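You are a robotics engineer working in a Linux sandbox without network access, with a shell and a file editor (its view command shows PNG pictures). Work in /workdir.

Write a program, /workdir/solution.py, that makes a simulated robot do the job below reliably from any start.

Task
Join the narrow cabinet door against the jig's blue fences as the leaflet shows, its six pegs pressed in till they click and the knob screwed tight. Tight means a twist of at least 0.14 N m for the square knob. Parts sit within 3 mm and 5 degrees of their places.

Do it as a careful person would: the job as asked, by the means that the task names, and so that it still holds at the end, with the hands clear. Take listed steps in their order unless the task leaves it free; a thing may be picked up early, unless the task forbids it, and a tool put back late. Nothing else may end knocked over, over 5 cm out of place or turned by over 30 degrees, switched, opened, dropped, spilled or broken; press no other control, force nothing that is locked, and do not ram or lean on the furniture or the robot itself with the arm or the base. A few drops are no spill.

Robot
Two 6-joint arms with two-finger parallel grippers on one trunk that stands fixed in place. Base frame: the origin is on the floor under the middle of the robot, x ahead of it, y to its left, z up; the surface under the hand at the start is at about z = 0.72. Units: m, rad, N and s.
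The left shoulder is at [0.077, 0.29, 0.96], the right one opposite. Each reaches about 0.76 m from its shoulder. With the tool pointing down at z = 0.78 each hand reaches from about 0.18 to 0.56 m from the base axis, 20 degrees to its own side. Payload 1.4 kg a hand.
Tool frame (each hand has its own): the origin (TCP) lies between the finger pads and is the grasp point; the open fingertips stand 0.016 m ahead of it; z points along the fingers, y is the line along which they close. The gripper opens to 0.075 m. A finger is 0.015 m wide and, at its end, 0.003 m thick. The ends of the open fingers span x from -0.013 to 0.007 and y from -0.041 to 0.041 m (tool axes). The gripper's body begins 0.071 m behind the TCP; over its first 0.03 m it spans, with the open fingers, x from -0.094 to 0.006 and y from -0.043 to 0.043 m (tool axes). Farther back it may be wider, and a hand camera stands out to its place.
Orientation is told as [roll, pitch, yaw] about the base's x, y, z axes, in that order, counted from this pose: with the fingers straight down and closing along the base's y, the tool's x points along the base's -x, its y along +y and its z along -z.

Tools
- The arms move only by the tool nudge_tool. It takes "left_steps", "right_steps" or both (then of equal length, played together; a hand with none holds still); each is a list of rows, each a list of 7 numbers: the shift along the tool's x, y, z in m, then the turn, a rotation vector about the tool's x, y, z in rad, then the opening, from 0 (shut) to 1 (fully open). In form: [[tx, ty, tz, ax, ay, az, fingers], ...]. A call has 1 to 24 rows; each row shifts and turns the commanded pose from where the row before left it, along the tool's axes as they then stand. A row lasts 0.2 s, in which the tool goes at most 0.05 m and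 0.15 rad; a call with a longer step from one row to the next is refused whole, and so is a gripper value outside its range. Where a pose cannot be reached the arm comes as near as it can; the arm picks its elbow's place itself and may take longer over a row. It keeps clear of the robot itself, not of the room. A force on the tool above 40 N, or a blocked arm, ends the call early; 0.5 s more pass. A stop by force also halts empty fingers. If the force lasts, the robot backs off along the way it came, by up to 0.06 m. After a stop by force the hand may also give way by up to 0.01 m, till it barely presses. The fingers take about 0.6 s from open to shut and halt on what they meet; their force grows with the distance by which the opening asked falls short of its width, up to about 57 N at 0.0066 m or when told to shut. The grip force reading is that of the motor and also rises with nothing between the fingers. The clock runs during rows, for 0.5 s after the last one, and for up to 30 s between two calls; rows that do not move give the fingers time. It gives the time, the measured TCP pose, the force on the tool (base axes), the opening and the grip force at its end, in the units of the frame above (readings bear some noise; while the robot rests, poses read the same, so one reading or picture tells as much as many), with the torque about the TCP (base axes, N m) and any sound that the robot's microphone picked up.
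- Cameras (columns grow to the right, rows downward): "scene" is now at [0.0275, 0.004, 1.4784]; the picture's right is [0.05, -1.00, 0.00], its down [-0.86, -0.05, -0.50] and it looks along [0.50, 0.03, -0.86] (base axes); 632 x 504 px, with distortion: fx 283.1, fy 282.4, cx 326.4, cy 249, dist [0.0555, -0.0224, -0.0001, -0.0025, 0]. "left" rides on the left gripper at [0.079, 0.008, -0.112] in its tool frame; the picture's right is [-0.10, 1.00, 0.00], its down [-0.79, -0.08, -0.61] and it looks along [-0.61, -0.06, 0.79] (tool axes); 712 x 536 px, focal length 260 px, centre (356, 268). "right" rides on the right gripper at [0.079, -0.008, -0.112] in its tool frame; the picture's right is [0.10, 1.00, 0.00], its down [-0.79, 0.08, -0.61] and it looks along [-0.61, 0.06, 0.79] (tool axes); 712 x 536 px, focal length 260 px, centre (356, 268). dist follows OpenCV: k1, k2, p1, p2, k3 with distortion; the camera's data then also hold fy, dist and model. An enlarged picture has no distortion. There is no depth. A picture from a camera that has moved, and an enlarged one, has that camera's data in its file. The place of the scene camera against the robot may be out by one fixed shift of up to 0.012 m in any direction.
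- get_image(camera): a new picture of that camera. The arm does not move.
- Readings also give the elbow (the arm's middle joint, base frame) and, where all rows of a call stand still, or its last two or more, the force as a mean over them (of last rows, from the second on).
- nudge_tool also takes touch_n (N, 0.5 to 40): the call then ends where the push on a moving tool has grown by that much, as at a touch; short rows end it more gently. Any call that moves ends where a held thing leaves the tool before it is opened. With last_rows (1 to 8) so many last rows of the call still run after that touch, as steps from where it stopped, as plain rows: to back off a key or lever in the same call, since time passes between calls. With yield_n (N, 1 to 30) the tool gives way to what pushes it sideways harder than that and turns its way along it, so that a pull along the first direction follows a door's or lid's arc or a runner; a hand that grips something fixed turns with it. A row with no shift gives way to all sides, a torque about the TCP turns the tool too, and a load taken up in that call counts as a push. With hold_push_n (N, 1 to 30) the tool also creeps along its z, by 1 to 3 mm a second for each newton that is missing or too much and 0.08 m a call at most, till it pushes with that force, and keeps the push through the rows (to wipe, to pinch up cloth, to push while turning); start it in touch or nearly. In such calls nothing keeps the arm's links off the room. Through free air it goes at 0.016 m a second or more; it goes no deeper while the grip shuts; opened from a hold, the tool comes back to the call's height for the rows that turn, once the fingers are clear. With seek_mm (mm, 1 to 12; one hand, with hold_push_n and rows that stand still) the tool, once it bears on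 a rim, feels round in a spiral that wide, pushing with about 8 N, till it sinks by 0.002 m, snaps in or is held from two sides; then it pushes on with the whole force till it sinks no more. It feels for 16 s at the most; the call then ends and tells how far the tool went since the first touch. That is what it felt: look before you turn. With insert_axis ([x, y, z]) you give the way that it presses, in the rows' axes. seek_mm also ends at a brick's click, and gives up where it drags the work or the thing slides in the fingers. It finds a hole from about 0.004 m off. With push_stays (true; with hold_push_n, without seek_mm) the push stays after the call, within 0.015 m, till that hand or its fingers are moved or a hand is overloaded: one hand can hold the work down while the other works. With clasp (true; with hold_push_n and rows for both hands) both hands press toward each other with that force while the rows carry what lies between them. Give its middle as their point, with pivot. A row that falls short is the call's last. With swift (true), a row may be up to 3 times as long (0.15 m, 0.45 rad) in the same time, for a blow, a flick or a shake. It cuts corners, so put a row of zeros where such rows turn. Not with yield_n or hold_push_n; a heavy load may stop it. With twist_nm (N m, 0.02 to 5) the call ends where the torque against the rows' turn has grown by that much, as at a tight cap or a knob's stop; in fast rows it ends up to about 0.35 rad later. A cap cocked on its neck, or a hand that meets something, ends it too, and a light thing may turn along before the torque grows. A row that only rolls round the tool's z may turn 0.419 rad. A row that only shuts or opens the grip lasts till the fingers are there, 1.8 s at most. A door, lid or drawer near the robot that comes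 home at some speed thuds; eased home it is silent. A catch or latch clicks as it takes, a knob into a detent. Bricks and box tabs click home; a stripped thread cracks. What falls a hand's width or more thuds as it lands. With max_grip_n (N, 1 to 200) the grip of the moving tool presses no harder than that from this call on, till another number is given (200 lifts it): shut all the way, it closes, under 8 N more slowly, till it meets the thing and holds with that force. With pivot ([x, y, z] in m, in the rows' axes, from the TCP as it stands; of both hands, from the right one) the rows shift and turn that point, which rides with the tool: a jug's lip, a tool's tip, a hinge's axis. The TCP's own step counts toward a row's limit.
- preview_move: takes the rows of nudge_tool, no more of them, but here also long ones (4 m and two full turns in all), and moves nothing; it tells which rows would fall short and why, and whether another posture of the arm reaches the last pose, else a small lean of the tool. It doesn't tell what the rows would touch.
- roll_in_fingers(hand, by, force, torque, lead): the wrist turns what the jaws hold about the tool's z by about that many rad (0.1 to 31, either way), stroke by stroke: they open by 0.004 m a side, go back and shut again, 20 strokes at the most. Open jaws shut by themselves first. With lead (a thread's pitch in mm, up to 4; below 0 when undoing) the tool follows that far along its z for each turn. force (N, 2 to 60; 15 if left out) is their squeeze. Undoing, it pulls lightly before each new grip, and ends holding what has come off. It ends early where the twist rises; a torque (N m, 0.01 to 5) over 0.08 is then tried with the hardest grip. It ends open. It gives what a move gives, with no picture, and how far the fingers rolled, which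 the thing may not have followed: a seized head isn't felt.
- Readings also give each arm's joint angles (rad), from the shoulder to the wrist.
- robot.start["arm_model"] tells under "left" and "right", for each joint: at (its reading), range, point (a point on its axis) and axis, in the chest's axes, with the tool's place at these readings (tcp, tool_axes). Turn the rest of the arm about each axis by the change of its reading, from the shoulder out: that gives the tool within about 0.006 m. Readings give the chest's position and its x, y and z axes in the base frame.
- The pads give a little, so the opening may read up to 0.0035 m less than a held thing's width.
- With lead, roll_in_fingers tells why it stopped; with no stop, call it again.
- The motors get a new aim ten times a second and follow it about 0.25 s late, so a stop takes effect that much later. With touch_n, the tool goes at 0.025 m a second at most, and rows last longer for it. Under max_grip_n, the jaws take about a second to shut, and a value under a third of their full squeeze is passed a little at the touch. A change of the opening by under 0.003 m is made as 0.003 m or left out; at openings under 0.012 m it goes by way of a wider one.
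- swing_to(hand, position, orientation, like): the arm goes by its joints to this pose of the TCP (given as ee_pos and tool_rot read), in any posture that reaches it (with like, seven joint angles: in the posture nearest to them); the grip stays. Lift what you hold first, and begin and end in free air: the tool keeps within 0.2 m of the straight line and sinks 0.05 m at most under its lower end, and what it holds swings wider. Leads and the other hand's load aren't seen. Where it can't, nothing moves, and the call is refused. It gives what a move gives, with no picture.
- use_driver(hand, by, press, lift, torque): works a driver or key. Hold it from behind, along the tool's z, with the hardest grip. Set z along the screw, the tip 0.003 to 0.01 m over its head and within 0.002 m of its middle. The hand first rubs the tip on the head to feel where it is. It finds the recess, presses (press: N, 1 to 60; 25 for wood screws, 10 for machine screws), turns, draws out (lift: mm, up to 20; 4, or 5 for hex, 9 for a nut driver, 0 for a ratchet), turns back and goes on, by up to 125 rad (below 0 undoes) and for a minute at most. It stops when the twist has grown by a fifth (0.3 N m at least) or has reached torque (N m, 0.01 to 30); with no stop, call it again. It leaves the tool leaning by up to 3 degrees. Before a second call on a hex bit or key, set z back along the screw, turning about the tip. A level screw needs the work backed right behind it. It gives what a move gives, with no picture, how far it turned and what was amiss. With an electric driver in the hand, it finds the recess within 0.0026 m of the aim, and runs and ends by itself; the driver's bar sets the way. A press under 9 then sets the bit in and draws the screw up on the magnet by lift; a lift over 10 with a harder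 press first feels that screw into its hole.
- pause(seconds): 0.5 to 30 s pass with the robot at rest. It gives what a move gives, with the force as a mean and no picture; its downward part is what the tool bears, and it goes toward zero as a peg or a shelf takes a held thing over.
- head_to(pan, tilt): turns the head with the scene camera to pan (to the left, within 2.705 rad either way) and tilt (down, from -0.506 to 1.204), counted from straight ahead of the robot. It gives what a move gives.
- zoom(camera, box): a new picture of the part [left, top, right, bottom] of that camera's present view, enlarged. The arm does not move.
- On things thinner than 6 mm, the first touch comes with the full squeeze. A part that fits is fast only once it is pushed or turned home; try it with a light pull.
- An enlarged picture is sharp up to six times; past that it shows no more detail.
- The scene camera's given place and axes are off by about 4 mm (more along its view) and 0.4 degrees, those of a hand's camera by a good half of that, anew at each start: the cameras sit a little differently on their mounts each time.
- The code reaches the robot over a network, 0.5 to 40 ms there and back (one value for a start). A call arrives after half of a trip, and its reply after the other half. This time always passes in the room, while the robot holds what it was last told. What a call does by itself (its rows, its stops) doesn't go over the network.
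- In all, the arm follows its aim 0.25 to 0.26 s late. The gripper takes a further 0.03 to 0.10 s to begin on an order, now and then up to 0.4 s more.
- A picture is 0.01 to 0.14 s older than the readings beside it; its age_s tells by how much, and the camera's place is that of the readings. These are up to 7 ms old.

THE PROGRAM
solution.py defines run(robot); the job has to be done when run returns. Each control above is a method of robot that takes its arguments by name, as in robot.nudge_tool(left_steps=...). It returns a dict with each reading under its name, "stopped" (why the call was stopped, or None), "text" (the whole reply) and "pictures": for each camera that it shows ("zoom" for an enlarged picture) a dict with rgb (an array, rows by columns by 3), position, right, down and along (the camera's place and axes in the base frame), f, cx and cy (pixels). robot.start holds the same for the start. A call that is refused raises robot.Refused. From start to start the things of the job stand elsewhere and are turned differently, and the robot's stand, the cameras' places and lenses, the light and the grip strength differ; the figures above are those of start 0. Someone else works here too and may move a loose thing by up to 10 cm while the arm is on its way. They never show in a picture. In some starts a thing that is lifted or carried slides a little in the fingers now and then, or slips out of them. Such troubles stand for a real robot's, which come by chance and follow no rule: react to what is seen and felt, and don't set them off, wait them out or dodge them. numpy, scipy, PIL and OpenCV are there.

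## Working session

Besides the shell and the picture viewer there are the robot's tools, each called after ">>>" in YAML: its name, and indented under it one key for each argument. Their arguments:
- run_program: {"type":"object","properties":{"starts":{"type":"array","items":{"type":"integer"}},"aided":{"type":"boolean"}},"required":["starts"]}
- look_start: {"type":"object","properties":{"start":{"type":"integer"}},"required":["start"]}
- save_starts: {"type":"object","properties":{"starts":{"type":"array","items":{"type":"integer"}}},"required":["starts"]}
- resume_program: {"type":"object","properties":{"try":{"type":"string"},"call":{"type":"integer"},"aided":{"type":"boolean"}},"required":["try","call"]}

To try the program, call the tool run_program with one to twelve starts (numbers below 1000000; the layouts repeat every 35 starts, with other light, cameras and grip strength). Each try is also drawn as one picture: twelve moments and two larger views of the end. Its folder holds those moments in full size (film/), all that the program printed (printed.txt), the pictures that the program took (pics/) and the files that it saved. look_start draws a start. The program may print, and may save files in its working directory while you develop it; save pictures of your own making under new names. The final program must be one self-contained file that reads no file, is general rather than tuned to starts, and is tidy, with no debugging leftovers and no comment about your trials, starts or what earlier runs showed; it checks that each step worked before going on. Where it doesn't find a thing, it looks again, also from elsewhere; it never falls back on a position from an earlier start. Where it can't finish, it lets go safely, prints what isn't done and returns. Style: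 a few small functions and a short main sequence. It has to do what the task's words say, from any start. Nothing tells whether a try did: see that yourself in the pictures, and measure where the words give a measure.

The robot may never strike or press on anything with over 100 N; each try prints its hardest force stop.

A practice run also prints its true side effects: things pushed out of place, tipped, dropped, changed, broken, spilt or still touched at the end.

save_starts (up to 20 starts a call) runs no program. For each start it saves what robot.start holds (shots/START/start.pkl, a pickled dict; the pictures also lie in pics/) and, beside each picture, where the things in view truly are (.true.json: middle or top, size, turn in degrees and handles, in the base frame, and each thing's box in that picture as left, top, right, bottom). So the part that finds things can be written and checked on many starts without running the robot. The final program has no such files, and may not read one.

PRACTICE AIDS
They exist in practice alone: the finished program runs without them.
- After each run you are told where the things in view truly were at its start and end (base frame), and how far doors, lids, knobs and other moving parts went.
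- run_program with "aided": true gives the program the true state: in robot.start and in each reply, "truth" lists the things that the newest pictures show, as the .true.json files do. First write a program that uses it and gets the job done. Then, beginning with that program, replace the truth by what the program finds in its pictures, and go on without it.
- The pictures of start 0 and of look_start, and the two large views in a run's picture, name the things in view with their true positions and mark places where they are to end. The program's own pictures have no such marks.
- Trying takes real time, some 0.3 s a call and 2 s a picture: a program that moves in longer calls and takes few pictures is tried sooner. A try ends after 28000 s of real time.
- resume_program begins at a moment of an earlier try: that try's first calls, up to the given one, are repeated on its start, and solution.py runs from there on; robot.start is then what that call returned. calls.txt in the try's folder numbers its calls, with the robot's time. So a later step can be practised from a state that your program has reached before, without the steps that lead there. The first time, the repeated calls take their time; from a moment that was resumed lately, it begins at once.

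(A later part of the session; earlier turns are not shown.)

```bash
cd /workdir; cat src/00_head.py src/10_shapes.py src/20_fit.py
```

```text
"""Join the narrow cabinet door on its jig: frame, six pegs, knob.

The head camera finds the things; the hand cameras, matched against edge models of the things, tell where the
soft arms truly are.  Lengths are in m and angles in rad, except in the shapes, which are given in mm.
"""
import contextlib
import functools
import itertools
from collections import Counter, namedtuple

import cv2
import numpy as np
from scipy.linalg import block_diag
from scipy.ndimage import maximum_filter
from scipy.spatial import ConvexHull
from scipy.spatial.transform import Rotation

TABLE = 0.72
BOARD = TABLE + 0.012
DOOR_TOP = BOARD + 0.019
UP = np.array([0.0, 0.0, 1.0])
FINGERS_DOWN = np.diag([-1.0, 1.0, -1.0])
RANDOM = np.random.default_rng(0)
DEG = np.pi / 180


class Trouble(Exception):
    """A step did not work out."""


# ---------------------------------------------------------------- poses

def turn(vector):
    """The matrix of a rotation vector; like the other functions here, it takes one or many."""
    vector = np.asarray(vector, float)
    return Rotation.from_rotvec(vector.reshape(-1, 3)).as_matrix().reshape(*vector.shape, 3)


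def pose(place=(0, 0, 0), axes=np.eye(3)):
    T = np.zeros((*np.broadcast_shapes(np.shape(place)[:-1], np.shape(axes)[:-2]), 4, 4))
    T[..., :3, :3], T[..., :3, 3], T[..., 3, 3] = axes, place, 1
    return T


def flat(x, y, z=0.0, yaw=0.0):
    return pose((x, y, z), turn((0, 0, yaw)))


def on_side(height, angle=np.pi / 2):
    return pose((0, 0, height), turn((0, -angle, 0)))


def inverse(T):
    return np.linalg.inv(T)


def apply(T, points):
    origin = T[:3, 3] if T.ndim == 2 else T[..., None, :3, 3]
    return np.asarray(points, float) @ T[..., :3, :3].swapaxes(-1, -2) + origin


def shifted(T, by):
    return pose(T[..., :3, 3] + by, T[..., :3, :3])


def twisted(T, twist):
    """T shifted by twist[:3] and turned about its own origin by twist[3:], both in the outer axes."""
    return pose(T[..., :3, 3] + twist[..., :3], turn(twist[..., 3:]) @ T[..., :3, :3])


def twist_to(start, end):
    change = end[..., :3, :3] @ start[..., :3, :3].swapaxes(-1, -2)
    vector = Rotation.from_matrix(change.reshape(-1, 3, 3)).as_rotvec().reshape(change.shape[:-1])
    return np.concatenate([end[..., :3, 3] - start[..., :3, 3], vector], -1)


def heading(T):
    return np.arctan2(T[..., 1, 0], T[..., 0, 0])


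def lies_flat(T):
    return T[2, 2] > 0.9995


def wrap(angle, period=2 * np.pi):
    return (angle + period / 2) % period - period / 2


def norm(v):
    return np.linalg.norm(v, axis=-1)


def tool_axes(yaw, tilt, lean=0.0):
    """Fingers down, then pointed ahead by tilt (the camera sinks), leant sideways and turned to yaw."""
    return turn((0, 0, yaw)) @ turn((lean, 0, 0)) @ turn((0, -tilt, 0)) @ FINGERS_DOWN

# ---------------------------------------------------------------- shapes

def box(x0, x1, y0, y1, z0, z1):
    return np.array(list(itertools.product((x0, x1), (y0, y1), (z0, z1))), float)


def slab(half_x, half_y, z0, z1):
    return box(-half_x, half_x, -half_y, half_y, z0, z1)


def ring(radius, z, x=0.0, y=0.0, corners=16):
    a = np.linspace(0, 2 * np.pi, corners + 1)
    return np.c_[x + radius * np.cos(a), y + radius * np.sin(a), np.full(len(a), z)]


def lathe(*profile):
    return np.vstack([ring(radius, z, corners=20)[1:] for radius, z in profile])


class Shape:
    """Convex solids and lines drawn on them, with points along every edge that a picture may show."""

    def __init__(self, solids, lines=(), holes=(), step=2.0, floor=-np.inf):
        self.planes, self.holes, edges = [], np.reshape(holes, (-1, 3)) / 1000, []
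        for corners in solids:
            hull = ConvexHull(corners)
            self.planes.append(np.unique(hull.equations.round(5), axis=0) * (1, 1, 1, 0.001))
            faces = hull.equations[:, :3]
            for i, k in itertools.product(range(len(faces)), range(3)):
                j = hull.neighbors[i, k]
                if j > i and faces[i] @ faces[j] < 0.9995:
                    edges.append((*corners[np.delete(hull.simplices[i], k)], faces[i], faces[j]))
        for line in [*lines, *(ring(3.3, z, x, y) for x, y, z in holes)]:
            edges += [(a, b, UP, -UP) for a, b in zip(line, line[1:])]
        samples = []
        for a, b, one, other in edges:
            count = max(1, round(norm(b - a) / step))
            samples += [((a + (b - a) * (k + 0.5) / count) / 1000, (b - a) / norm(b - a), one, other) for k in range(count)]
        samples = np.array(samples)
        self.skin = samples[np.unique((samples[:, 0] * 500 / step).round(), axis=0, return_index=True)[1], 0]
        self.points, self.tangents, self.one, self.other = samples[samples[:, 0, 2] > floor].transpose(1, 0, 2)
        self.gaps = step / 1000 / (np.arange(len(self.points)) * 0.618034 % 1 + 0.001)
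        self.creases = (self.one * self.other).sum(1) < 0.85
        self.solids = [corners / 1000 for corners in solids]
        self.radius = norm(self.points).max()
        corners = np.vstack([self.points, *self.solids])
        self.bounds = corners.min(0), corners.max(0)

    def outline(self, eye):
        """Which points lie on a crease or on the silhouette, seen from the eye."""
        rays = eye - self.points
        one, other = (rays * self.one).sum(1) > 0, (rays * self.other).sum(1) > 0
        return (one != other) | (self.creases & one)

    def hides(self, points, eye):
        hidden = np.zeros(len(points), bool)
        for planes in self.planes:
            near = points @ planes[:, :3].T + planes[:, 3] + 2e-4
            rise = planes[:, :3] @ eye + planes[:, 3] + 2e-4 - near
            t = -near / np.where(np.abs(rise) < 1e-12, 1e-12, rise)
            hidden |= np.where(rise < 0, t, 0).max(1).clip(0) < np.where(rise >= 0, t, 1).min(1).clip(max=1)
        return hidden

    def distance(self, points):
        """A lower bound on how far the points are from the shape; below zero inside."""
        return np.min([(points @ planes[:, :3].T + planes[:, 3]).max(-1) for planes in self.planes], 0)


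RAIL_SOLIDS = [slab(23, 20, 0, 19), np.vstack([slab(41.5, 14, 6.2, 12.8), slab(45.2, 10.4, 7.6, 11.4)])]
RAIL_HOLES = [ring(3.3, 12.8, x) for x in (-35, 35)]
LEANING = pose(axes=turn((0, 27 * DEG, 0)))
LEAFLET_LINES = [apply(LEANING, [(0, y, 10), (0, y, 271)]) for y in range(-200, 201, 100)] + [
    apply(LEANING, [(0, -200, z), (0, 200, z)]) for z in (10, 97, 184)]
SHAPES = {
    "leaflet": Shape([apply(LEANING, box(0, 1, -211, 211, 0, 297))], LEAFLET_LINES, step=8),
    "jig": Shape([box(-165, 20, -350, 24, 0, 12), box(0, 20, -350, 24, 12, 24.3), box(-165, 0, 0, 24, 12, 24.3)],
                 [ring(4, 24.3, x, y) for x, y in ((11, 13), (11, -165), (11, -335), (-144.5, 13))], step=4),
    "stile": Shape([slab(21, 165, 0, 19)], holes=[(-9, y, 19) for y in (-145, 0, 145)], step=3, floor=0),
    "rail": Shape(RAIL_SOLIDS, RAIL_HOLES, floor=0),
    "knob rail": Shape(RAIL_SOLIDS + [lathe((2.4, 19), (2.4, 29.8), (1.4, 31.2))], RAIL_HOLES, floor=0),
    "panel": Shape([slab(22.5, 52, 0, 9), np.vstack([slab(27, 52, 6.3, 12.7), slab(29, 50, 7.8, 11.3)]),
                    np.vstack([slab(19, 47.6, 12.7, 12.7), slab(11.6, 39.7, 18.7, 19)])], floor=0),
    "knob": Shape([np.vstack([slab(14.9, 13.7, 16.8, 23.9), slab(13.7, 14.9, 16.8, 23.9), slab(13.7, 13.7, 15.6, 25.1)]),
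                   lathe((10.1, 0), (10.1, 2.1), (5.7, 5.3)), lathe((5.7, 5.3), (5.7, 15.6))], step=1.5),
    "holder": Shape([slab(45, 66, 0, 18)], holes=[(x, y, 18) for x in (-25, 25) for y in (-46, 0, 46)], step=3, floor=0),
    "peg": Shape([lathe((7, -5), (7, 3.3), (6.2, 4.4), (3, 5)), lathe((1.7, -17), (3, -14.6), (3, -5))], step=1),
}


class Thing:
    def __init__(self, kind, T, shape=None):
        self.kind, self.pose, self.shape = kind, T, shape or SHAPES[kind]
        self.match = 0.0

    @property
    def place(self):
        return self.pose[:3, 3]


def clearance(poses, points, room, things):
    """For each pose, the least gap between the points that ride on it and the things; up to 3 cm."""
    gaps = np.full(len(poses), 0.03)
    for thing in things:
        relative = inverse(thing.pose) @ poses
        near = np.flatnonzero(thing.shape.distance(relative[:, :3, 3]) < norm(points).max() + 0.06)
        spots = apply(relative[near], points)
        rooms = np.broadcast_to(room, spots.shape[:2])
        low, high = thing.shape.bounds
        rows, columns = np.nonzero(np.maximum(low - spots, spots - high).max(-1) - rooms < 0.03)
        np.minimum.at(gaps, near[rows], thing.shape.distance(spots[rows, columns]) - rooms[rows, columns])
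    return gaps


def block(kind, *bounds):
    return Thing(kind, np.eye(4), Shape([box(*np.multiply(bounds, 1000))], step=500))


TABLE_TOP = block("table", -1, 2, -2, 2, 0, TABLE)
FINGER = Shape([np.vstack([box(-6, 6.5, -0.5, 3.8, 16.5, 16.5), box(-24, 7, -0.5, 7, -6, -6)]),
                np.vstack([box(-24, 7, -0.5, 7, -6, -6), box(-75, 8, -0.5, 30, -62, -62)])])
TIP_OUTLINE = np.array([(6.1, 43.3, -6), (5.5, 40.7, 14.6), (5.5, 39.6, 16), (5.5, 37.5, 14.9), (-5.2, 37.5, 14.5),
                        (-23.2, 37.5, -6)])
OPEN_TIPS = Shape([], [TIP_OUTLINE, TIP_OUTLINE * (1, -1, 1)], step=0.6)
TRUNK = Thing("trunk", np.eye(4), Shape([box(-100, 152, -500, 500, 900, 930)], step=100))
PALM = Shape([box(-96, 9, -62, 62, -200, -56)])


def gripper_things(tool, width):
    """The fingers and the palm, as things that hide others."""
    mirror = np.diag([1.0, -1, 1, 1])
    return [Thing("palm", tool, PALM)] + [Thing("finger", tool @ side @ pose((0, width / 2, 0)), FINGER)
                                          for side in (np.eye(4), mirror)]


# ---------------------------------------------------------------- matching shapes to pictures

GLARE = np.log(200 + 40)


def facing_of(normals):
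    return np.round(np.arctan2(normals[..., 1], normals[..., 0]) * 8 / np.pi).astype(int) % 8


def gradients(tone):
    """The slope of the colour that changes most, and for eight directions whether it faces about that way."""
    dx, dy = (cv2.Sobel(tone, cv2.CV_32F, *order) / 8 for order in ((1, 0), (0, 1)))
    channel = (dx ** 2 + dy ** 2).argmax(2)[..., None]
    dx, dy = (np.take_along_axis(d, channel, 2)[..., 0] for d in (dx, dy))
    angle = np.arctan2(dy, dx)
    return dx, dy, [np.abs(wrap(angle - k * np.pi / 8, np.pi)) < 0.36 for k in range(8)]


class Picture:
    def __init__(self, data):
        self.rgb, self.f, self.centre = data["rgb"], data["f"], np.array([data["cx"], data["cy"]])
        self.size = np.array(self.rgb.shape[1::-1])
        self.told = pose(data["position"],
                         Rotation.from_matrix(np.c_[data["right"], data["down"], data["along"]]).as_matrix())
        self.tone = cv2.GaussianBlur(np.log(self.rgb.astype(np.float32) + 40), (0, 0), 0.9)

    def distances(self):
        """For each of eight directions, how many pixels it is to the next edge that faces about that way."""
        dx, dy, facing = gradients(self.tone)
        edges = cv2.Canny(np.int16(dx * 8000), np.int16(dy * 8000), 120, 240, L2gradient=True) > 0
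        return np.array([cv2.distanceTransform(np.uint8(~(edges & way)), cv2.DIST_L2, 3) for way in facing])

    def pixels(self, camera, points):
        seen = apply(inverse(camera), points)
        return seen[..., :2] / seen[..., 2:].clip(0.005) * self.f + self.centre

    def within(self, pixels, margin=3):
        return ((pixels > margin) & (pixels < self.size - 1 - margin)).all(-1)

    def find_edges(self, pixels, normals, reach):
        """How far along its normal each pixel lies from the likeliest edge, how strong that is, and if glare may hide it."""
        steps = np.arange(-reach - 2.0, reach + 3)
        line = pixels[:, None] + normals[:, None] * steps[:, None]
        along = normals[:, None, ::-1] * (1, -1)
        profile = sum(cv2.remap(self.tone, (line + along * k).astype(np.float32), None, cv2.INTER_LINEAR,
                                borderMode=cv2.BORDER_REPLICATE) for k in (-1.5, 0, 1.5)) / 3
        slope = norm(profile[:, 2:] - profile[:, :-2]) / 2
        before, here, after = slope[:, :-2], slope[:, 1:-1], slope[:, 2:]
        merit = np.sqrt(here) * (here > before) * (here >= after) * np.exp(-0.8 * (steps[2:-2] / reach) ** 2)
        best = np.arange(len(pixels)), merit.argmax(1)
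        bend = np.minimum(before[best] - 2 * here[best] + after[best], -1e-9)
        offset = steps[2:-2][best[1]] + ((before[best] - after[best]) / bend / 2).clip(-1, 1)
        return offset, here[best] * (merit[best] > 0), profile[:, np.abs(steps) < 2].min((1, 2)) > GLARE


def spread(*sigmas):
    """A square root of a twist's covariance, without the directions that are fixed."""
    return np.diag(sigmas)[:, np.array(sigmas) > 0]


def sliding(shift, angle):
    return spread(shift, shift, 0, 0, 0, angle)


def tumbling(thing, shift):
    """A spread in all six ways, each of which moves the thing's corners by about this much."""
    half = np.ptp(thing.shape.bounds, axis=0) / 2
    return block_diag(shift * np.eye(3), thing.pose[:3, :3] * shift / np.sqrt(half @ half - half ** 2))


FIXED = np.zeros((6, 0))


class Fit:
    """Moves a camera and some things, each within its spread, till their edges lie on those in the pictures.

    The camera sits at `mount` on a carrier; `loose` pairs things with spreads; `cover` only hides edges.  The
    things of the `group` may besides move as one, within the spread `play`.
    """

    def __init__(self, pictures, carrier, mount, doubt, loose, cover=(), group=(), play=FIXED):
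        self.pictures, self.mount, self.cover, self.group = pictures, mount, list(cover), list(group)
        self.things = [thing for thing, _ in loose]
        self.starts = [carrier] + [thing.pose for thing in self.things]
        roots = block_diag(doubt, play, *[root for _, root in loose])
        doubt, self.play, *roots = roots.reshape(len(loose) + 2, 6, -1)
        self.roots = [doubt] + [root + self.shared(thing) for root, thing in zip(roots, self.things)]
        self.guess = np.zeros(doubt.shape[1])
        self.information = np.eye(doubt.shape[1])
        self.matches, self.overall = [0.0] * len(self.things), 0.0

    def shared(self, thing):
        """The spread that the thing has from its group."""
        if thing not in self.group:
            return 0.0
        lever = thing.place - np.mean([member.place for member in self.group], 0)
        return np.vstack([self.play[:3] + np.cross(self.play[3:].T, lever).T, self.play[3:]])

    def poses(self):
        return [twisted(T, root @ self.guess) for T, root in zip(self.starts, self.roots)]

    def move_group(self):
        for thing, T in [(thing, twisted(thing.pose, self.shared(thing) @ self.guess)) for thing in self.group]:
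            thing.pose = T

    def visible(self):
        carrier, *poses = self.poses()
        eye = (carrier @ self.mount)[:3, 3]
        blockers = [(t.shape, T) for t, T in zip(self.things, poses)] + [(t.shape, t.pose) for t in self.cover]
        result = []
        for thing, T in zip(self.things, poses):
            chosen = np.flatnonzero(thing.shape.outline(apply(inverse(T), eye)))
            sight = (T[:3, 3] - eye) / norm(T[:3, 3] - eye)
            for shape, at in blockers:
                if norm(np.cross(at[:3, 3] - eye, sight)) < shape.radius + 2 * thing.shape.radius:
                    back = inverse(at)
                    chosen = chosen[~shape.hides(apply(back @ T, thing.shape.points[chosen]), apply(back, eye))]
            result.append(chosen)
        return result

    def project(self, picture, visible):
        """Pixels, normals, sizes of a mm in pixels, owners and derivatives by the guess of the edge points."""
        carrier, *poses = self.poses()
        camera, parts = carrier @ self.mount, []
        for k, (thing, T, chosen) in enumerate(zip(self.things, poses, visible)):
            points = apply(T, thing.shape.points[chosen])
            seen = apply(inverse(camera), points)
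            depth = seen[:, 2:].clip(0.005)
            by_place = (camera[:3, :2].T - (seen[:, :2] / depth)[..., None] * camera[:3, 2]) * (picture.f / depth)[..., None]
            tangents = np.einsum("nij,nj->ni", by_place, thing.shape.tangents[chosen] @ T[:3, :3].T)
            slope = 0
            for index, origin, sign in ((0, carrier, -1), (k + 1, T, 1)):
                by_turn = np.cross((points - origin[:3, 3])[:, None], by_place)
                slope = slope + sign * np.concatenate([by_place, by_turn], 2) @ self.roots[index]
            pixels = picture.pixels(camera, points)
            keep = picture.within(pixels) & (seen[:, 2] > 0.02) & (norm(tangents) * thing.shape.gaps[chosen] > 3)
            normals = tangents[:, ::-1] * (1, -1) / norm(tangents).clip(1e-9)[:, None]
            parts.append([a[keep] for a in (pixels, normals, picture.f / depth[:, 0] / 1000, np.full(len(keep), k), slope)])
        return [np.concatenate(column) for column in zip(*parts)]

    def search(self, tries=1000):
        """Annealed random search over the whole spread, in the first picture."""
        picture = self.pictures[0]
        pixels, normals, _, owner, slope = self.project(picture, self.visible())
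        if len(pixels) < 10:
            return self
        share = np.bincount(owner)[owner] ** -0.5
        some = RANDOM.choice(len(pixels), min(300, len(pixels)), replace=False, p=share / share.sum())
        pixels, normals, slope = pixels[some], normals[some], slope[some]
        facing, distances = facing_of(normals), picture.distances
        across = np.einsum("ni,nik->nk", normals, slope)
        stiffness = across.T @ across / len(across)
        guesses = RANDOM.normal(size=(tries, len(self.guess))) * 1.3
        guesses[0] = self.guess
        for blur in np.geomspace(max(3.0, np.trace(stiffness) ** 0.5 / 2.5), 2, 9):
            moved = pixels + ((guesses - self.guess) @ slope.reshape(-1, len(self.guess)).T).reshape(tries, -1, 2)
            column, row = moved.clip(0, picture.size - 1).round().astype(int).transpose(2, 0, 1)
            closeness = np.exp(-0.5 * (distances[facing, row, column] / blur) ** 2).mean(1)
            score = 70 * closeness - 0.5 * (guesses ** 2).sum(1)
            best = guesses[score.argmax()]
            odds = np.exp((score - score.max()) / 2.5)
            step = np.linalg.cholesky(np.linalg.inv(4 * np.eye(len(best)) + 1.5 * stiffness / blur ** 2))
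            guesses = guesses[RANDOM.choice(tries, tries, p=odds / odds.sum())] + RANDOM.normal(size=guesses.shape) @ step.T
            guesses[0] = best
        self.guess = best
        return self

    def refine(self, reaches=(7, 5, 4, 3, 3)):
        """Robust least squares on the nearest edges; also tells how much of each thing lies on an edge."""
        for count, reach in enumerate(reaches):
            if count % 2 == 0:
                visible = self.visible()
            rows = []
            for picture in self.pictures:
                pixels, normals, scale, owner, slope = self.project(picture, visible)
                if len(pixels):
                    rows.append((*picture.find_edges(pixels, normals, reach), np.hypot(0.5, 0.15 * scale), owner,
                                 np.einsum("ni,nik->nk", normals, slope)))
            if not rows:
                return self
            offset, strength, glare, noise, owner, slope = (np.concatenate(column) for column in zip(*rows))
            trust = ((strength - 0.012) / 0.025).clip(0, 1)
            change = np.zeros_like(self.guess)
            for _ in range(4):
                miss = offset - slope @ change
                weight = trust / (noise ** 2 + miss ** 2 * (3 / reach) ** 2) / 6
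                self.information = np.eye(len(change)) + slope.T @ (slope * weight[:, None])
                change = np.linalg.solve(self.information, slope.T @ (weight * offset) - self.guess)
            self.guess = self.guess + change
        on_edge = (strength > 0.018) & (np.abs(offset - slope @ change) < 2 * noise)
        due = np.where(glare & ~on_edge, 0.3, 1)
        self.matches = [on_edge[owner == k].sum() / max(20, due[owner == k].sum()) for k in range(len(self.things))]
        self.overall = on_edge.sum() / max(60, due.sum())
        return self

    def keep(self):
        """Gives the things their fitted poses and returns the carrier's."""
        carrier, *poses = self.poses()
        for thing, T, match in zip(self.things, poses, self.matches):
            thing.pose, thing.match = T, match
        return carrier

    def kept(self):
        self.keep()
        return self.things[0]
```

```bash
cd /workdir; cat src/30_find.py
```

```text
# ---------------------------------------------------------------- finding things with the head camera

REGION = box(0.17, 0.83, -0.6, 0.6, TABLE, TABLE + 0.03)
CELL, MARGIN, FALLEN = 0.0025, 160, 0.019
GOOD_MATCH = {"panel": 0.53, "knob": 0.53}


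def mosaic(tiles):
    """Enlarged pictures from one place, joined into one picture."""
    f = np.mean([tile["f"] for tile in tiles])
    corners = [((0, 0), tile["rgb"].shape[1::-1]) - np.array([tile["cx"], tile["cy"]]) for tile in tiles]
    corners = np.vstack([c * f / tile["f"] for c, tile in zip(corners, tiles)])
    centre, size = -corners.min(0), tuple(int(n) for n in np.ptp(corners, axis=0))
    total, weight = 0, 1e-6
    for tile in tiles:
        scale = f / tile["f"]
        warp = np.c_[scale * np.eye(2), centre - scale * np.array([tile["cx"], tile["cy"]])]
        inner = np.pad(np.ones(np.array(tile["rgb"].shape[:2]) - 6, np.uint8), 3)
        share = cv2.warpAffine(cv2.distanceTransform(inner, cv2.DIST_L1, 3).clip(0, 12), warp, size)[..., None]
        total = total + share * cv2.warpAffine(tile["rgb"], warp, size, flags=cv2.INTER_CUBIC)
        weight = weight + share
    return Picture({**tiles[0], "rgb": np.uint8(total / weight), "f": f, "cx": centre[0], "cy": centre[1]})


class Overview:
    """A picture of the table from high up, and the search for things in it."""

    def __init__(self, picture, camera, cover, left=1.0):
        self.picture, self.camera, self.cover, self.left, self.maps = picture, camera, list(cover), left, {}
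        self.xs, self.ys = (np.arange(REGION[0, k] - 0.03, REGION[-1, k], CELL / 2) for k in (0, 1))

    def open_view(self):
        """Which pixels no cover takes up."""
        mask = np.uint8(self.picture.rgb.any(2))
        for thing in self.cover:
            for solid in thing.shape.solids:
                corners = self.picture.pixels(self.camera, apply(thing.pose, solid))
                cv2.fillConvexPoly(mask, cv2.convexHull(np.int32(corners.clip(-9999, 9999))), 0)
        return cv2.erode(mask, np.ones((5, 5)))

    def from_above(self, image, height):
        points = np.stack(np.broadcast_arrays(self.xs, self.ys[:, None], TABLE + height), -1)
        return cv2.remap(image, self.picture.pixels(self.camera, points).astype(np.float32), None, cv2.INTER_LINEAR)

    def edge_map(self, height):
        """Seen from straight above at this height: how near each cell is to an edge, for eight directions."""
        if height not in self.maps:
            dx, dy, facing = gradients(self.from_above(self.picture.tone, height))
            strength = ((np.hypot(dx, dy) - 0.012) / 0.04).clip(0, 1)
            near = np.array([cv2.blur(cv2.dilate(strength * way, np.ones((3, 3))), (3, 3)) for way in facing])
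            near = np.where(self.from_above(self.open_view, height), near, 0.2)
            self.maps[height] = np.pad(np.uint16(100 * near[:, ::2, ::2]), ((0, 0), (MARGIN, MARGIN), (MARGIN, MARGIN)))
        return self.maps[height]

    def candidates(self, kind, count):
        """The poses on the table in which the outer edges of the shape's upper faces lie best on edges."""
        shape = SHAPES[kind]
        beside = (shape.points[:, None] + ring(0.0025, 0, corners=4)[:4]) * (1, 1, 0)
        rims = np.all([shape.distance(beside + z * UP) > 0 for z in (0.0095, 0.018)], 0)
        upper = np.maximum(shape.one[:, 2], shape.other[:, 2]) > 0.99
        sides = [np.flatnonzero(upper & rim) for rim in rims.T]
        sides = np.array([side[np.linspace(0, len(side) - 1, 16).astype(int)] for side in sides])
        heights = np.array([0.0125, 0.019, 0.0245])[np.digitize(shape.points[sides, 2], (0.016, 0.022))]
        rows, columns = len(self.ys[::2]), len(self.xs[::2])
        best, best_yaw = np.zeros((rows, columns)), np.zeros((rows, columns))
        limit = {"jig": 0.2, "knob": np.pi / 4}.get(kind, np.pi / 2)
        for yaw in np.arange(-limit, limit, 0.0035 / shape.radius):
            offsets = np.round(apply(flat(0, 0, 0, yaw), shape.points[sides])[..., :2] / CELL).astype(int) + MARGIN
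            facing = facing_of(apply(flat(0, 0, 0, yaw + np.pi / 2), shape.tangents[sides]))
            score = np.prod([sum((self.edge_map(height)[k, j:j + rows, i:i + columns] for (i, j), k, height in zip(*side)), 100)
                             for side in zip(offsets, facing, heights)], 0, float)
            best_yaw[score > best] = yaw
            best = np.maximum(best, score)
        for _ in range(count):
            j, i = np.unravel_index(best.argmax(), best.shape)
            cv2.circle(best, (int(i), int(j)), 7, 0, -1)
            yield flat(self.xs[2 * i], self.ys[2 * j], TABLE, best_yaw[j, i])

    def fit(self, kind, T, root, doubt=FIXED, more_cover=()):
        return Fit([self.picture], self.camera, np.eye(4), doubt, [(Thing(kind, T), root)], [*self.cover, *more_cover])

    def find_jig(self):
        """Finds the jig and, by its known size, the true height and tilt of the camera."""
        fits = [self.fit("jig", T, sliding(0.008, 0.015), spread(0, 0, 0.008, 0.006, 0.006, 0)).search().refine()
                for T in self.candidates("jig", 4)]
        fit = max(fits, key=lambda fit: fit.matches[0])
        self.camera, self.maps = fit.keep(), {}
        return fit.things[0]

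    def find_leaflet(self, jig):
        fits = [self.fit("leaflet", jig.pose @ flat(x, y), sliding(0.025, 0.12)).search().refine()
                for x in (0.07, 0.11, 0.15) for y in (-0.21, -0.16, -0.11)]
        return max(fits, key=lambda fit: fit.matches[0]).kept()

    def find_parts(self, wanted, known):
        """The best matches, as many of each kind as wanted, that overlap neither each other nor known things."""
        options, eye = [], self.camera[:3, 3]
        for kind in set(wanted):
            root = sliding(0.002, 0.002 / SHAPES[kind].radius)
            for T in self.candidates(kind, wanted.count(kind) + len(known) + 7):
                ray = T[:3, 3] + 0.016 * UP - eye
                ground = min(BOARD, ground_under(ray_at(eye, ray, BOARD + 0.016), known))
                T = pose(ray_at(eye, ray, ground + 0.016) - 0.016 * UP, T[:3, :3])
                options += [self.fit(kind, T @ flat(0, 0, 0, yaw), root).refine().kept()
                            for yaw in ((0, np.pi) if kind == "stile" else (0,))]
        found = []
        for thing in sorted(options, key=lambda t: -t.match * t.shape.radius ** 0.15):
            if thing.kind.endswith("rail") and (thing.kind == "knob rail") != self.has_stud(thing):
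                continue
            if (thing.match > GOOD_MATCH.get(thing.kind, 0.67) and [t.kind for t in found].count(thing.kind) < wanted.count(thing.kind)
                    and thing.place[1] < self.left and not any(overlap(thing, other) for other in found + known)):
                found.append(thing)
        return found

    def traced(self, thing):
        """Where the thing's visible edges lie in the map at the fallen things' height: direction, row and column."""
        chosen = Fit([], self.camera, np.eye(4), FIXED, [(thing, FIXED)]).visible()[0]
        points, ends = (self.on_map(thing, thing.shape.points[chosen] + k * thing.shape.tangents[chosen]) for k in (0, 0.001))
        return np.c_[facing_of(np.cross(ends - points, UP)), np.round(points[:, 1::-1]).astype(int)]

    def on_map(self, thing, points):
        eye = self.camera[:3, 3]
        return (ray_at(eye, apply(thing.pose, points) - eye, TABLE + FALLEN) - (self.xs[0], self.ys[0], 0)) / CELL + MARGIN

    def clues(self, known):
        """Maps of the edges that no known thing explains, and a last one of where the colour is the door's."""
        edges = self.edge_map(FALLEN)
        explained = np.zeros(edges.shape, bool)
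        for thing in known:
            explained[tuple(self.traced(thing).clip(0, np.array(edges.shape) - 1).T)] = True
        pale = self.from_above(((0.25 - norm(self.hue - np.float32((0.04, 0.07)))) / 0.12).clip(0, 1), FALLEN)[::2, ::2]
        edges = np.where(maximum_filter(explained, 3, mode="wrap"), edges.clip(max=20), edges)
        return np.vstack([edges, np.pad(np.uint16(100 * pale), MARGIN)[None]])

    def signs(self, thing):
        """The cells of those maps in which the thing shows: sixty for its edges, the others for its face."""
        edges, points = self.traced(thing), thing.shape.points
        face = self.on_map(thing, points[np.abs(points[:, 2] - 0.019) < 0.0005] * (0.5, 0.85, 1))
        face = np.c_[np.full(len(face), 8), np.round(face[:, 1::-1]).astype(int)]
        counts = (60, 0 if thing.kind == "knob" else 20)
        return np.vstack([cells[np.linspace(0, len(cells) - 1, n).astype(int)] for cells, n in zip((edges, face), counts)])

    def covers_board(self, part):
        return self.clues([])[tuple(self.signs(part)[60:].T)].mean() > 70

    def find_fallen(self, kind, places, rivals, known):
        """The best match, if any is good, for a thing that has come to rest near one of the places in any way."""
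        clues, guesses = self.clues(known), []
        for place, axes in itertools.product(places, fallen_axes(kind)):
            middle = np.r_[place[:2].clip(REGION[0, :2], REGION[-1, :2]), TABLE + FALLEN]
            T = pose(middle - axes @ np.mean(SHAPES[kind].bounds, 0), axes)
            scores = sum(clues[k, j - 50:j + 50, i - 50:i + 50] for k, j, i in self.signs(Thing(kind, T)))
            j, i = np.unravel_index(scores.argmax(), scores.shape)
            guesses.append((int(scores.max()), shifted(T, (CELL * (i - 50), CELL * (j - 50), 0))))
        things = rivals + [self.rested(Thing(kind, T @ flat(0, 0, 0, np.pi * (kind == "stile") * count)), known)
                           for count, (_, T) in enumerate(sorted(guesses, key=lambda guess: -guess[0])[:24])]
        merits = [thing.match + clues[tuple(self.signs(thing).T)].mean() / 100 + 0.06 * lies_flat(thing.pose) for thing in things]
        debug("fallen", self, list(zip(merits, things)))
        return [things[np.argmax(merits)]] if max(merits) > 1.15 else []

    def rested(self, thing, known):
        """The thing fitted in all six ways, so that it still rests on something."""
        for shift in (0.003, 0.0015, 0.0003):
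            fit = self.fit(thing.kind, self.settled(thing, known), tumbling(thing, shift), more_cover=known)
            thing = fit.search(400).refine().kept()
        level = flat(*thing.place[:2], min(BOARD, ground_under(thing.place, known)), heading(thing.pose))
        if thing.pose[2, 2] > 0.998 and abs(level[2, 3] - thing.place[2]) < 0.003:
            return self.fit(thing.kind, level, sliding(0.001, 0.001 / thing.shape.radius), more_cover=known).refine().kept()
        return thing

    def settled(self, thing, known):
        """The thing's pose, moved along the line of sight till it rests on something."""
        sight = (thing.place - self.camera[:3, 3]) / norm(thing.place - self.camera[:3, 3])
        poses = shifted(thing.pose, np.outer(np.arange(-0.05, 0.05, 0.001), sight))
        sunk = clearance(poses, thing.shape.skin, 0.0, [*known, TABLE_TOP]) < -0.0012
        return poses[max(0, np.r_[sunk, True].argmax() - 2)]

    def still_there(self, thing, things):
        """Whether the thing lies about where it did; its pose is then made exact."""
        others = [other for other in things if other is not thing]
        fit = self.fit(thing.kind, thing.pose, sliding(0.002, 0.002 / thing.shape.radius), more_cover=others).search().refine()
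        thing.pose = fit.poses()[1]
        return fit.matches[0] > GOOD_MATCH.get(thing.kind, 0.67)

    def has_stud(self, rail):
        spots = apply(rail.pose, np.vstack([ring(radius, z) for radius in (0.5, 1.5, 3) for z in (19, 23, 27)]) / 1000)
        pixels = self.picture.pixels(self.camera, spots).astype(np.float32)
        tones = cv2.remap(self.picture.tone, pixels[None], None, cv2.INTER_LINEAR)[0]
        return np.ptp(tones, axis=0).max() > 0.25

    def hue(self):
        """Red over green and green over blue, judged against the grey table."""
        tone = np.log(cv2.GaussianBlur(self.picture.rgb.astype(np.float32), (0, 0), 0.8) + 8)
        hue = tone[..., :2] - tone[..., 1:]
        return hue - np.median(hue[(norm(hue) < 0.25) & (self.open_view > 0)], 0)

    def table_edge(self, start, outward):
        """Where the grey of the table, or the view of it, ends on the way outward from the start."""
        across = np.cross(UP, outward) * np.linspace(-0.14, 0.14, 40)[:, None]
        line = start + np.outer(np.arange(0, 0.35, 0.002), outward)
        pixels = self.picture.pixels(self.camera, line[:, None] + across).astype(np.float32)
        other = np.where(self.open_view, self.hue.sum(2) > 0.17, 1).astype(np.float32)
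        off = cv2.remap(other, pixels, None, cv2.INTER_NEAREST, borderValue=1).mean(1) > 0.8
        return line[np.r_[off[:-1], True].argmax()]

    def walnut(self):
        """How much each pixel has the pegs' colour."""
        hue = self.hue
        return ((hue[..., 0] - 0.7 * np.abs(hue[..., 1] - 0.5 * hue[..., 0]) - 0.04) / 0.13).clip(0, 1) * self.open_view

    def blobs(self, distance):
        """How much each pixel is the middle of a walnut spot as large as a peg's head at this distance."""
        size = 0.007 * self.picture.f / distance
        return size, cv2.GaussianBlur(self.walnut, (0, 0), 0.5 * size) - cv2.GaussianBlur(self.walnut, (0, 0), 1.6 * size)

    def find_pegs(self, count, known):
        (size, blobs), found = self.blobs(self.camera[2, 3] - TABLE), []
        for _ in range(count + 20):
            row, column = np.unravel_index(blobs.argmax(), blobs.shape)
            if blobs[row, column] < 0.2:
                break
            cv2.circle(blobs, (int(column), int(row)), int(1.8 * size), 0, -1)
            peg = self.peg_at(np.array([column, row]), known)
            if peg.match > 0.5 and peg.place[1] < self.left and all(norm(peg.place - other.place) > 0.011 for other in found + known):
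                found.append(peg)
        return sorted(found, key=lambda peg: -peg.match)[:count]

    def peg_near(self, place, known):
        size, blobs = self.blobs(norm(place - self.camera[:3, 3]))
        pixels = np.stack(np.indices(blobs.shape)[::-1], -1)
        blobs = blobs * np.exp(-(norm(pixels - self.picture.pixels(self.camera, place)) / size / 2) ** 2)
        return self.peg_at(pixels[np.unravel_index(blobs.argmax(), blobs.shape)], known)

    def peg_at(self, pixel, known):
        """The peg that best explains the colour and the edges around this pixel."""
        options = map(self.walnut_likeness, peg_poses(self.camera[:3, 3], self.ray(pixel), known))
        pegs = []
        for likeness, T in sorted(options, key=lambda pair: -pair[0])[:3]:
            pegs.append(self.fit("peg", T, sliding(0.001, 0.1), more_cover=known).refine((4, 3, 2)).kept())
            pegs[-1].match = 0.6 * likeness + 0.4 * pegs[-1].match
        return max(pegs, key=lambda peg: peg.match)

    def ray(self, pixel):
        return self.camera[:3, :3] @ np.r_[(pixel - self.picture.centre) / self.picture.f, 1]

    def walnut_likeness(self, T):
        """How well the outline of a peg near this pose covers the colour, and the pose shifted to fit best.

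        On pale wood, which has knots of that colour, it also has to be dark.
        """
        solids = SHAPES["peg"].solids[:1 if T[2, 2] > 0.9 else 2]
        middle = self.picture.pixels(self.camera, T[:3, 3])
        scale = norm(T[:3, 3] - self.camera[:3, 3]) / self.picture.f / 0.0004
        outline = np.zeros((100, 100), np.float32)
        for solid in solids:
            corners = (self.picture.pixels(self.camera, apply(T, solid)) - middle) * scale + 49.5
            cv2.fillConvexPoly(outline, cv2.convexHull(np.int32(corners.round())), 1)
        patch, tone = (cv2.warpAffine(image, np.c_[scale * np.eye(2), 59.5 - scale * middle], (120, 120))
                       for image in (self.walnut, self.picture.tone))
        _, likeness, _, corner = cv2.minMaxLoc(cv2.matchTemplate(patch, outline, cv2.TM_CCOEFF_NORMED))
        likeness -= 2 * max(0.0, patch.mean() - 0.25)
        if T[2, 3] > BOARD + 0.01:
            darkness = np.percentile(tone[..., 1], 75) - np.median(tone[corner[1]:, corner[0]:, 1][:100, :100][outline > 0])
            likeness += np.clip(2 * (darkness - 0.35), -0.4, 0.1) - 0.25 * (T[2, 2] < 0.9)
        ray = self.ray(middle + (np.array(corner) - 10) / scale)
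        return likeness, pose(ray_at(self.camera[:3, 3], ray, T[2, 3]), T[:3, :3])


def fallen_axes(kind):
    """The ways in which a part may lean on something, or the knob may topple."""
    if kind == "knob":
        return [turn(yaw * DEG * UP) @ turn((0, lean * DEG, 0)) for lean in (0, 73, 180) for yaw in range(0, 360, 10)]
    size = np.ptp(SHAPES[kind].bounds, axis=0)
    leans = [turn((a / size[1], b / size[0], 0)) for a, b in itertools.product(np.arange(-2, 3) * 0.013, repeat=2)]
    return [turn(yaw * UP) @ lean for lean in leans for yaw in np.arange(0, np.pi, 0.004 / SHAPES[kind].radius)]


def ray_at(eye, ray, height):
    return eye + ray * (height - eye[2]) / ray[..., 2:]


def ground_under(place, things):
    """The height of the highest surface at this place."""
    line = np.c_[np.tile(place[:2], (40, 1)), TABLE + 0.001 * np.arange(40) + 0.0005]
    inside = np.any([thing.shape.distance(apply(inverse(thing.pose), line)) < 0 for thing in things], 0)
    return line[inside, 2].max(initial=TABLE - 0.0005) + 0.0005


def peg_poses(eye, ray, known):
    """How a peg that is seen along this ray may rest: lying, on its head, or in a hole of the holder."""
    ground = ground_under(ray_at(eye, ray, TABLE + 0.007), known)
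    ground = ground_under(ray_at(eye, ray, ground + 0.007), known)
    for yaw in np.arange(24) * 15 * DEG:
        yield flat(*ray_at(eye, ray, ground + 0.007), yaw) @ on_side(0.0)
    yield pose(ray_at(eye, ray, ground + 0.005), FINGERS_DOWN)
    for thing in known:
        for hole in apply(thing.pose, thing.shape.holes):
            if norm(np.cross(hole + 0.006 * UP - eye, ray)) < 0.008 * norm(ray):
                yield pose(hole + 0.005 * UP)


def overlap(one, other):
    inner = [apply(inverse(b.pose) @ a.pose, a.shape.skin * 0.85 + a.shape.skin.mean(0) * 0.15) for a, b in ((one, other), (other, one))]
    return min(other.shape.distance(inner[0]).min(), one.shape.distance(inner[1]).min()) < -0.001
```

```bash
cd /workdir; cat src/40_arm.py
```

```text
# ---------------------------------------------------------------- an arm, and how it differs from its readings

JOINTS = [0, 1, 3, 4, 5, 6]
USUAL_ERRORS = np.r_[[0] * 6, 0, 1, 11, 15, [0] * 8, 2.2, 1.3, 0.4, 0.2, 1.2, 0.6, [0] * 6] / 1000
ERROR_SIZES = np.r_[[40] * 6, 4, 4, 8, 8, 9, 9, 9, 15, 15, 1, 1, 1, [0.6] * 6, 1, 1, 1, 3, 3, 3] / 1000
PLAY = 0.0023
FRICTION_LAG = np.array([1.0, 5.5, 5.0, 8.0, 8.0, 8.0]) / 1000
FLEX = np.array([0, 0.3, 1.5, 11, 15, 0]) / 1000
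GIVE = FLEX + 1 / np.array([200, 500, 340, 18, 18, 18])
READING_NOISE = np.r_[[0.0003] * 3, [0.001] * 3]


def read_pose(reply, side):
    return pose(reply[side + "_ee_pos"], Rotation.from_euler("xyz", reply[side + "_tool_rot"]).as_matrix() @ FINGERS_DOWN)


def straight(*corners):
    """Poses close together on straight lines through the corners."""
    poses = [corners[0]]
    for corner in corners[1:]:
        leg = twist_to(poses[-1], corner)
        count = int(max(norm(leg[:3]) / 0.008, norm(leg[3:]) / 0.05)) + 2
        poses += list(twisted(poses[-1], np.outer(np.arange(1, count + 1) / count, leg)))
    return np.array(poses)


class Linkage:
    """The arm's joints, with a Kalman filter on its errors.

    The errors are: six joint offsets, four sags under gravity, the base's shift and tilt, the tool's shift, six
    backlashes, and a twist that holds only near the present pose.  `taut` tells which way each backlash is taken up.
    """

    def __init__(self, start, side):
        model = start["arm_model"][side]
        self.zero, self.limits = np.array(model["at"])[JOINTS], np.array(model["range"])[JOINTS].T + [[0.03], [-0.03]]
        self.limits[0, 2] = 0.36
        self.pivots = np.array(model["point"])[JOINTS] + start["chest position"]
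        self.axes = np.array(model["axis"])[JOINTS]
        self.axes /= norm(self.axes)[:, None]
        self.tool = pose(np.add(model["tcp"], start["chest position"]),
                         Rotation.from_matrix(np.transpose(model["tool_axes"])).as_matrix())
        self.errors, self.covariance, self.taut = USUAL_ERRORS, np.diag(ERROR_SIZES ** 2), np.zeros(6)

    def chain(self, q):
        """The tool's pose as it would be read, its twist for each joint, and the joints' places."""
        T, pivots, axes = pose(np.zeros((*q.shape[:-1], 3))), [], []
        for k, (pivot, axis) in enumerate(zip(self.pivots, self.axes)):
            pivots.append(T[..., :3, :3] @ pivot + T[..., :3, 3])
            axes.append(T[..., :3, :3] @ axis)
            R = turn((q[..., k, None] - self.zero[k]) * axis)
            T = T @ pose(pivot - R @ pivot, R)
        T, pivots, axes = T @ self.tool, np.stack(pivots, -2), np.stack(axes, -2)
        return T, np.concatenate([np.cross(axes, T[..., None, :3, 3] - pivots), axes], -1).swapaxes(-1, -2), pivots

    def gravity(self, q):
        """Roughly the torques that the links' weights put on the four middle joints."""
        T, twists, pivots = self.chain(q)
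        centres = [(pivots[..., k, :] + pivots[..., k + 1, :]) / 2 for k in (1, 2, 3)]
        centres += [pivots[..., 5, :], (T @ (-0.044, 0, -0.09, 1))[..., :3]]
        weights = 9.81 * np.array([1.3, 1.0, 0.45, 0.4, 0.6])
        return np.stack([sum(w * (np.cross(UP, c - pivots[..., j, :]) * twists[..., 3:, j]).sum(-1)
                             for c, w in zip(centres[j - 1:], weights[j - 1:])) for j in range(1, 5)], -1)

    def true(self, q):
        """The tool's true pose at these readings, and its twists for each error."""
        torques = self.gravity(q)
        bent = q + self.errors[:6]
        bent[..., 1:5] += self.errors[6:10] * torques
        T, twists, _ = self.chain(bent)
        slope = np.zeros((*q.shape[:-1], 6, len(self.errors)))
        slope[..., :6], slope[..., 6:10] = twists, twists[..., 1:5] * torques[..., None, :]
        slope[..., :5, 10:15], slope[..., :3, 15:18] = np.eye(5), T[..., :3, :3]
        slope[..., 18:24], slope[..., 24:] = -twists * self.taut, np.eye(6)
        for k in (0, 1):
            slope[..., :3, 13 + k] = np.cross(np.eye(3)[k], T[..., :3, 3] - self.pivots[0])
        return twisted(T, slope[..., 10:] @ self.errors[10:]), slope

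    def solve(self, targets, seed=None, rounds=18):
        """The readings that bring the tool to the targets, and by how much (m) they miss."""
        if seed is None:
            wrist = targets[..., :3, 3] - 0.19 * targets[..., :3, 2] - self.pivots[0]
            seed = np.zeros((*targets.shape[:-2], 6)) + (0, 0.6, 1.6, 0.6, 1.57, 0)
            seed[..., 0] = self.axes[0, 2] * np.arctan2(wrist[..., 1], wrist[..., 0])
        q, scale = np.zeros((*targets.shape[:-2], 6)) + seed, np.r_[1, 1, 1, 0.15, 0.15, 0.15]
        for _ in range(rounds):
            T, slope = self.true(q)
            miss, twists = twist_to(T, targets) * scale, slope[..., :6] * scale[:, None]
            if norm(miss).max() < 2e-5:
                break
            pull = np.einsum("...ij,...i->...j", twists, miss)
            free = ~((q <= self.limits[0]) & (pull < 0) | (q >= self.limits[1]) & (pull > 0))
            twists = twists * free[..., None, :]
            damping = (2e-5 + 0.2 * norm(miss) ** 2 / (norm(miss) + 0.01))[..., None, None] * np.eye(6)
            step = np.linalg.solve(twists.swapaxes(-1, -2) @ twists + damping, (pull * free)[..., None])[..., 0]
            q = (q + step).clip(*self.limits)
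        return q, norm(miss)

    def forget_local(self, travel):
        kept = np.r_[np.ones(24), np.full(6, np.exp(-travel / 0.15))]
        self.errors = self.errors * kept
        self.covariance = self.covariance * np.outer(kept, kept) + np.diag((1 - kept ** 2) * ERROR_SIZES ** 2)

    def doubt(self, q):
        slope = self.true(q)[1]
        return np.linalg.cholesky(slope @ self.covariance @ slope.T + np.diag(READING_NOISE ** 2))

    def learn(self, q, fit):
        """Takes in what a fit that began with doubt(q) has found out about the tool's pose."""
        gain = self.covariance @ self.true(q)[1].T @ np.linalg.inv(fit.roots[0][:, :6]).T
        self.errors = self.errors + gain @ fit.guess[:6]
        self.covariance = self.covariance - gain @ (np.eye(6) - np.linalg.inv(fit.information)[:6, :6]) @ gain.T


class Arm(Linkage):
    def __init__(self, robot, side):
        super().__init__(robot.start, side)
        self.robot, self.side, self.sign = robot, side, 1 if side == "left" else -1
        self.q, self.opening, self.held, self.hold, self.origin = self.zero, 0.075, None, None, None
        self.parking = pose((0.15, 0.55 * self.sign, 1.02), tool_axes(0.9 * self.sign, 0))
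        self.view = Picture(robot.start["pictures"][side])
        self.note(robot.start)
        self.command = self.read
        self.mount = inverse(self.read) @ self.view.told

    def note(self, reply):
        self.reply, self.read = reply, read_pose(reply, self.side)
        self.width, self.force = reply[self.side + "_width"], np.array(reply[self.side + "_ft_force"])
        q = self.readings_for(self.read, np.array(reply[self.side + "_joint angles"])[JOINTS])
        self.forget_local(0.25 * norm(q - self.q))
        self.q, self.taut = q, (self.taut + (q - self.q) / PLAY).clip(-1, 1)

    def readings_for(self, T, q, damping=1e-3):
        for _ in range(2):
            there, twists, _ = self.chain(q)
            q = q + np.linalg.solve(twists.T @ twists + damping * np.eye(6), twists.T @ twist_to(there, T))
        return q

    @property
    def pose(self):
        return self.true(self.q)[0]

    def send(self, commands, **options):
        """Plays poses, as the robot would read them, row by row; tells whether all were played."""
        self.stopped = ""
        for first in range(0, len(commands), 24):
            poses = np.array([self.command, *commands[first:first + 24]])
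            steps = twist_to(np.eye(4), inverse(poses[:-1]) @ poses[1:])
            rows = [[*step, float(self.opening / 0.075)] for step in steps.tolist()]
            self.note(self.robot.nudge_tool(**{self.side + "_steps": rows}, **options))
            self.command = poses[-1]
            if self.reply["stopped"]:
                self.stopped = self.reply["stopped"]
                self.swing(self.read)
                if self.held and "left the tool" in self.stopped:
                    self.lose()
                return False
        return True

    def lose(self):
        thing, self.held = self.held, None
        thing.pose = self.pose @ inverse(self.hold)
        raise Trouble(f"the {thing.kind} has slipped out of the fingers")

    def play(self, commands, pace, **options):
        """Goes through these joint commands, easing in and out."""
        poses = np.array([self.command, *self.chain(np.array(commands))[0]])
        legs = twist_to(poses[:-1], poses[1:])
        time = np.r_[0, np.cumsum(np.maximum(norm(legs[:, :3]) / 0.046, norm(legs[:, 3:]) / 0.138) / pace + 1e-9)]
        count = int(np.ceil(time[-1] + 1.2))
        speeds = np.minimum(np.minimum(np.arange(count) + 0.6, np.arange(count)[::-1] * 0.5 + 0.25), 1)
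        at = np.interp(np.cumsum(speeds) / speeds.sum() * time[-1], time, np.arange(len(time)))
        leg = at.astype(int).clip(0, len(legs) - 1)
        poses = twisted(poses[leg], legs[leg] * (at - leg)[:, None])
        return self.send([*poses, poses[-1]], **options)

    @property
    def lead(self):
        """How far each joint's command is ahead of its reading."""
        return self.readings_for(self.command, self.q, 1e-7) - self.q

    def follow(self, path, pace, **options):
        """Goes through these joint readings, with each joint's command ahead by its friction and backlash."""
        lead, taut, commands = self.lead, self.taut, []
        for q, step in zip(path, np.diff([self.q, *path], axis=0)):
            lead, taut = (lead + 6 * step).clip(-FRICTION_LAG, FRICTION_LAG), (taut + step / PLAY).clip(-1, 1)
            commands.append(q + lead + (taut - self.taut) * self.errors[18:24])
        arrived = self.play(commands, pace, **options)
        if arrived:
            self.taut = taut
        return arrived

    def move(self, *targets, pace=0.4, **options):
        """Straight lines of the tool through the targets."""
        path, miss = self.solve(straight(self.pose, *targets)[1:], self.q)
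        if miss.max() > 0.006:
            raise Trouble("the way is out of reach")
        return self.follow(path, pace, **options)

    def shift(self, by, stride=0.003, **options):
        """A small move by the three big joints alone, which stick and slip less than those of the wrist."""
        slope, count = self.true(self.q)[1][:3, :3], int(norm(by) / stride) + 1
        step = np.r_[np.linalg.solve(slope.T @ slope + 2e-4 * np.eye(3), slope.T @ by), 0, 0, 0]
        way = np.sign(step) * (np.abs(step) > 0.0005)
        start = self.q + way * FRICTION_LAG + np.abs(way) * (way - self.taut) * self.errors[18:24]
        before = self.pose
        arrived = self.send(self.chain(start + np.outer(np.r_[1:count + 1, count] / count, step))[0], **options)
        debug("shift", self, by, before, step)
        return arrived

    def miss(self, target, point=(0, 0, 0)):
        """The way from a point that rides on the tool to where it is with the tool at the target."""
        return apply(target, point) - apply(self.pose, point)

    def bearing(self, point):
        """Where a point that rides on the tool is, with the links bent by the upward force on it."""
        twists = self.true(self.q)[1][:3, 1:5]
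        return apply(self.pose, point) + twists @ (FLEX[1:5] * twists[2] * max(0.0, self.force[2] - 1))

    def creep(self, spot, point=(0, 0, 0), force=8, tolerance=0.0005):
        """Brings a point of the tool down to the spot in small steps, or till it clicks or pushes this hard.

        Once it bears, the commands of all joints lead so that the push stays upright.  Tells whether it clicked.
        """
        command, level = self.q + self.lead, self.bearing(point)[2]
        for count in range(80):
            at, twists = self.bearing(point), self.true(self.q)[1][:3, :6]
            debug("press", self, spot - at)
            if norm(spot - at) < tolerance + 0.00003 * count or self.force[2] > force:
                return False
            bears = np.clip((self.force[2] - 2) / 3, 0, 1)
            level = np.clip(level + bears * (at[2] - level), at[2] - 0.004, at[2] + 0.004)
            down = min(level - spot[2], 2.2 * tolerance if norm((spot - at)[:2]) < 2.2 * tolerance and bears < 0.5 else 0.0004)
            steps = np.linalg.solve(twists[:, :3].T @ twists[:, :3] + 2e-4 * np.eye(3), twists[:, :3].T)
            gains = 0.25 * bears + (1 - bears) * np.array([0.7, 0.6, 0.25])
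            command[:3] += gains * (steps @ (np.r_[spot[:2], level] - at).clip(-0.004, 0.004)) - steps[:, 2] * down
            command, level = command - 1.6 * bears * GIVE * twists[2], level - down
            if not self.send([self.chain(command)[0]] * 2):
                raise Trouble("the hand was stopped on its way down")
            if "snap" in self.reply["text"] or "click" in self.reply["text"]:
                return True
        return False

    def ease(self):
        """Takes the push off the tool."""
        self.play([self.q + FLEX * self.true(self.q)[1][2, :6] * max(0.0, self.force[2])], 0.2)

    def grip(self, opening, **options):
        self.opening = min(opening, 0.075)
        self.send([self.command] * 2, **options)

    def swing(self, T):
        """Goes by the robot's own way to a pose as it is read, which also renews the record of the command."""
        self.note(self.robot.swing_to(
            hand=self.side, position=T[:3, 3].tolist(), like=np.insert(self.q, 2, 0).tolist(),
            orientation=Rotation.from_matrix(T[:3, :3] @ FINGERS_DOWN).as_euler("xyz").tolist()))
        self.command = T

    def picture(self, points=None, margin=0.02):
        """A picture of the hand's camera, enlarged around the points if there are any."""
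        if points is None:
            return Picture(self.robot.get_image(camera=self.side)["pictures"][self.side])
        view, camera = self.view, self.pose @ self.mount
        pixels = view.pixels(camera, points).clip(0, view.size)
        half = np.ptp(pixels, axis=0) / 2 + margin * view.f / norm(points.mean(0) - camera[:3, 3])
        half = view.size / 2 * np.clip((2 * half / view.size).max(), 1 / 6, 1)
        middle = ((pixels.min(0) + pixels.max(0)) / 2).clip(half, view.size - half)
        return Picture(self.zoom(middle - half, middle + half))

    def zoom(self, low, high):
        return self.robot.zoom(camera=self.side, box=np.r_[low, high].tolist())["pictures"]["zoom"]

    def wide_picture(self):
        """The part of the view that the fingers leave free, finer than a plain picture shows it."""
        corners = itertools.product((0.02, 0.33, 0.64), (0, 0.31))
        return mosaic([self.zoom(self.view.size * corner, self.view.size * np.add(corner, 0.34)) for corner in corners])

    def find_mount(self):
        """The open fingertips show how the camera sits on the hand."""
        picture = self.picture(apply(self.pose, OPEN_TIPS.points), 0.008)
        fit = Fit([picture], self.mount, np.eye(4), spread(*[0.0025] * 3, *[0.004] * 3),
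                  [(Thing("tips", np.eye(4), OPEN_TIPS), FIXED)]).search().refine()
        if fit.matches[0] > 0.8:
            self.mount = fit.keep()
        return fit.matches[0] > 0.8
```

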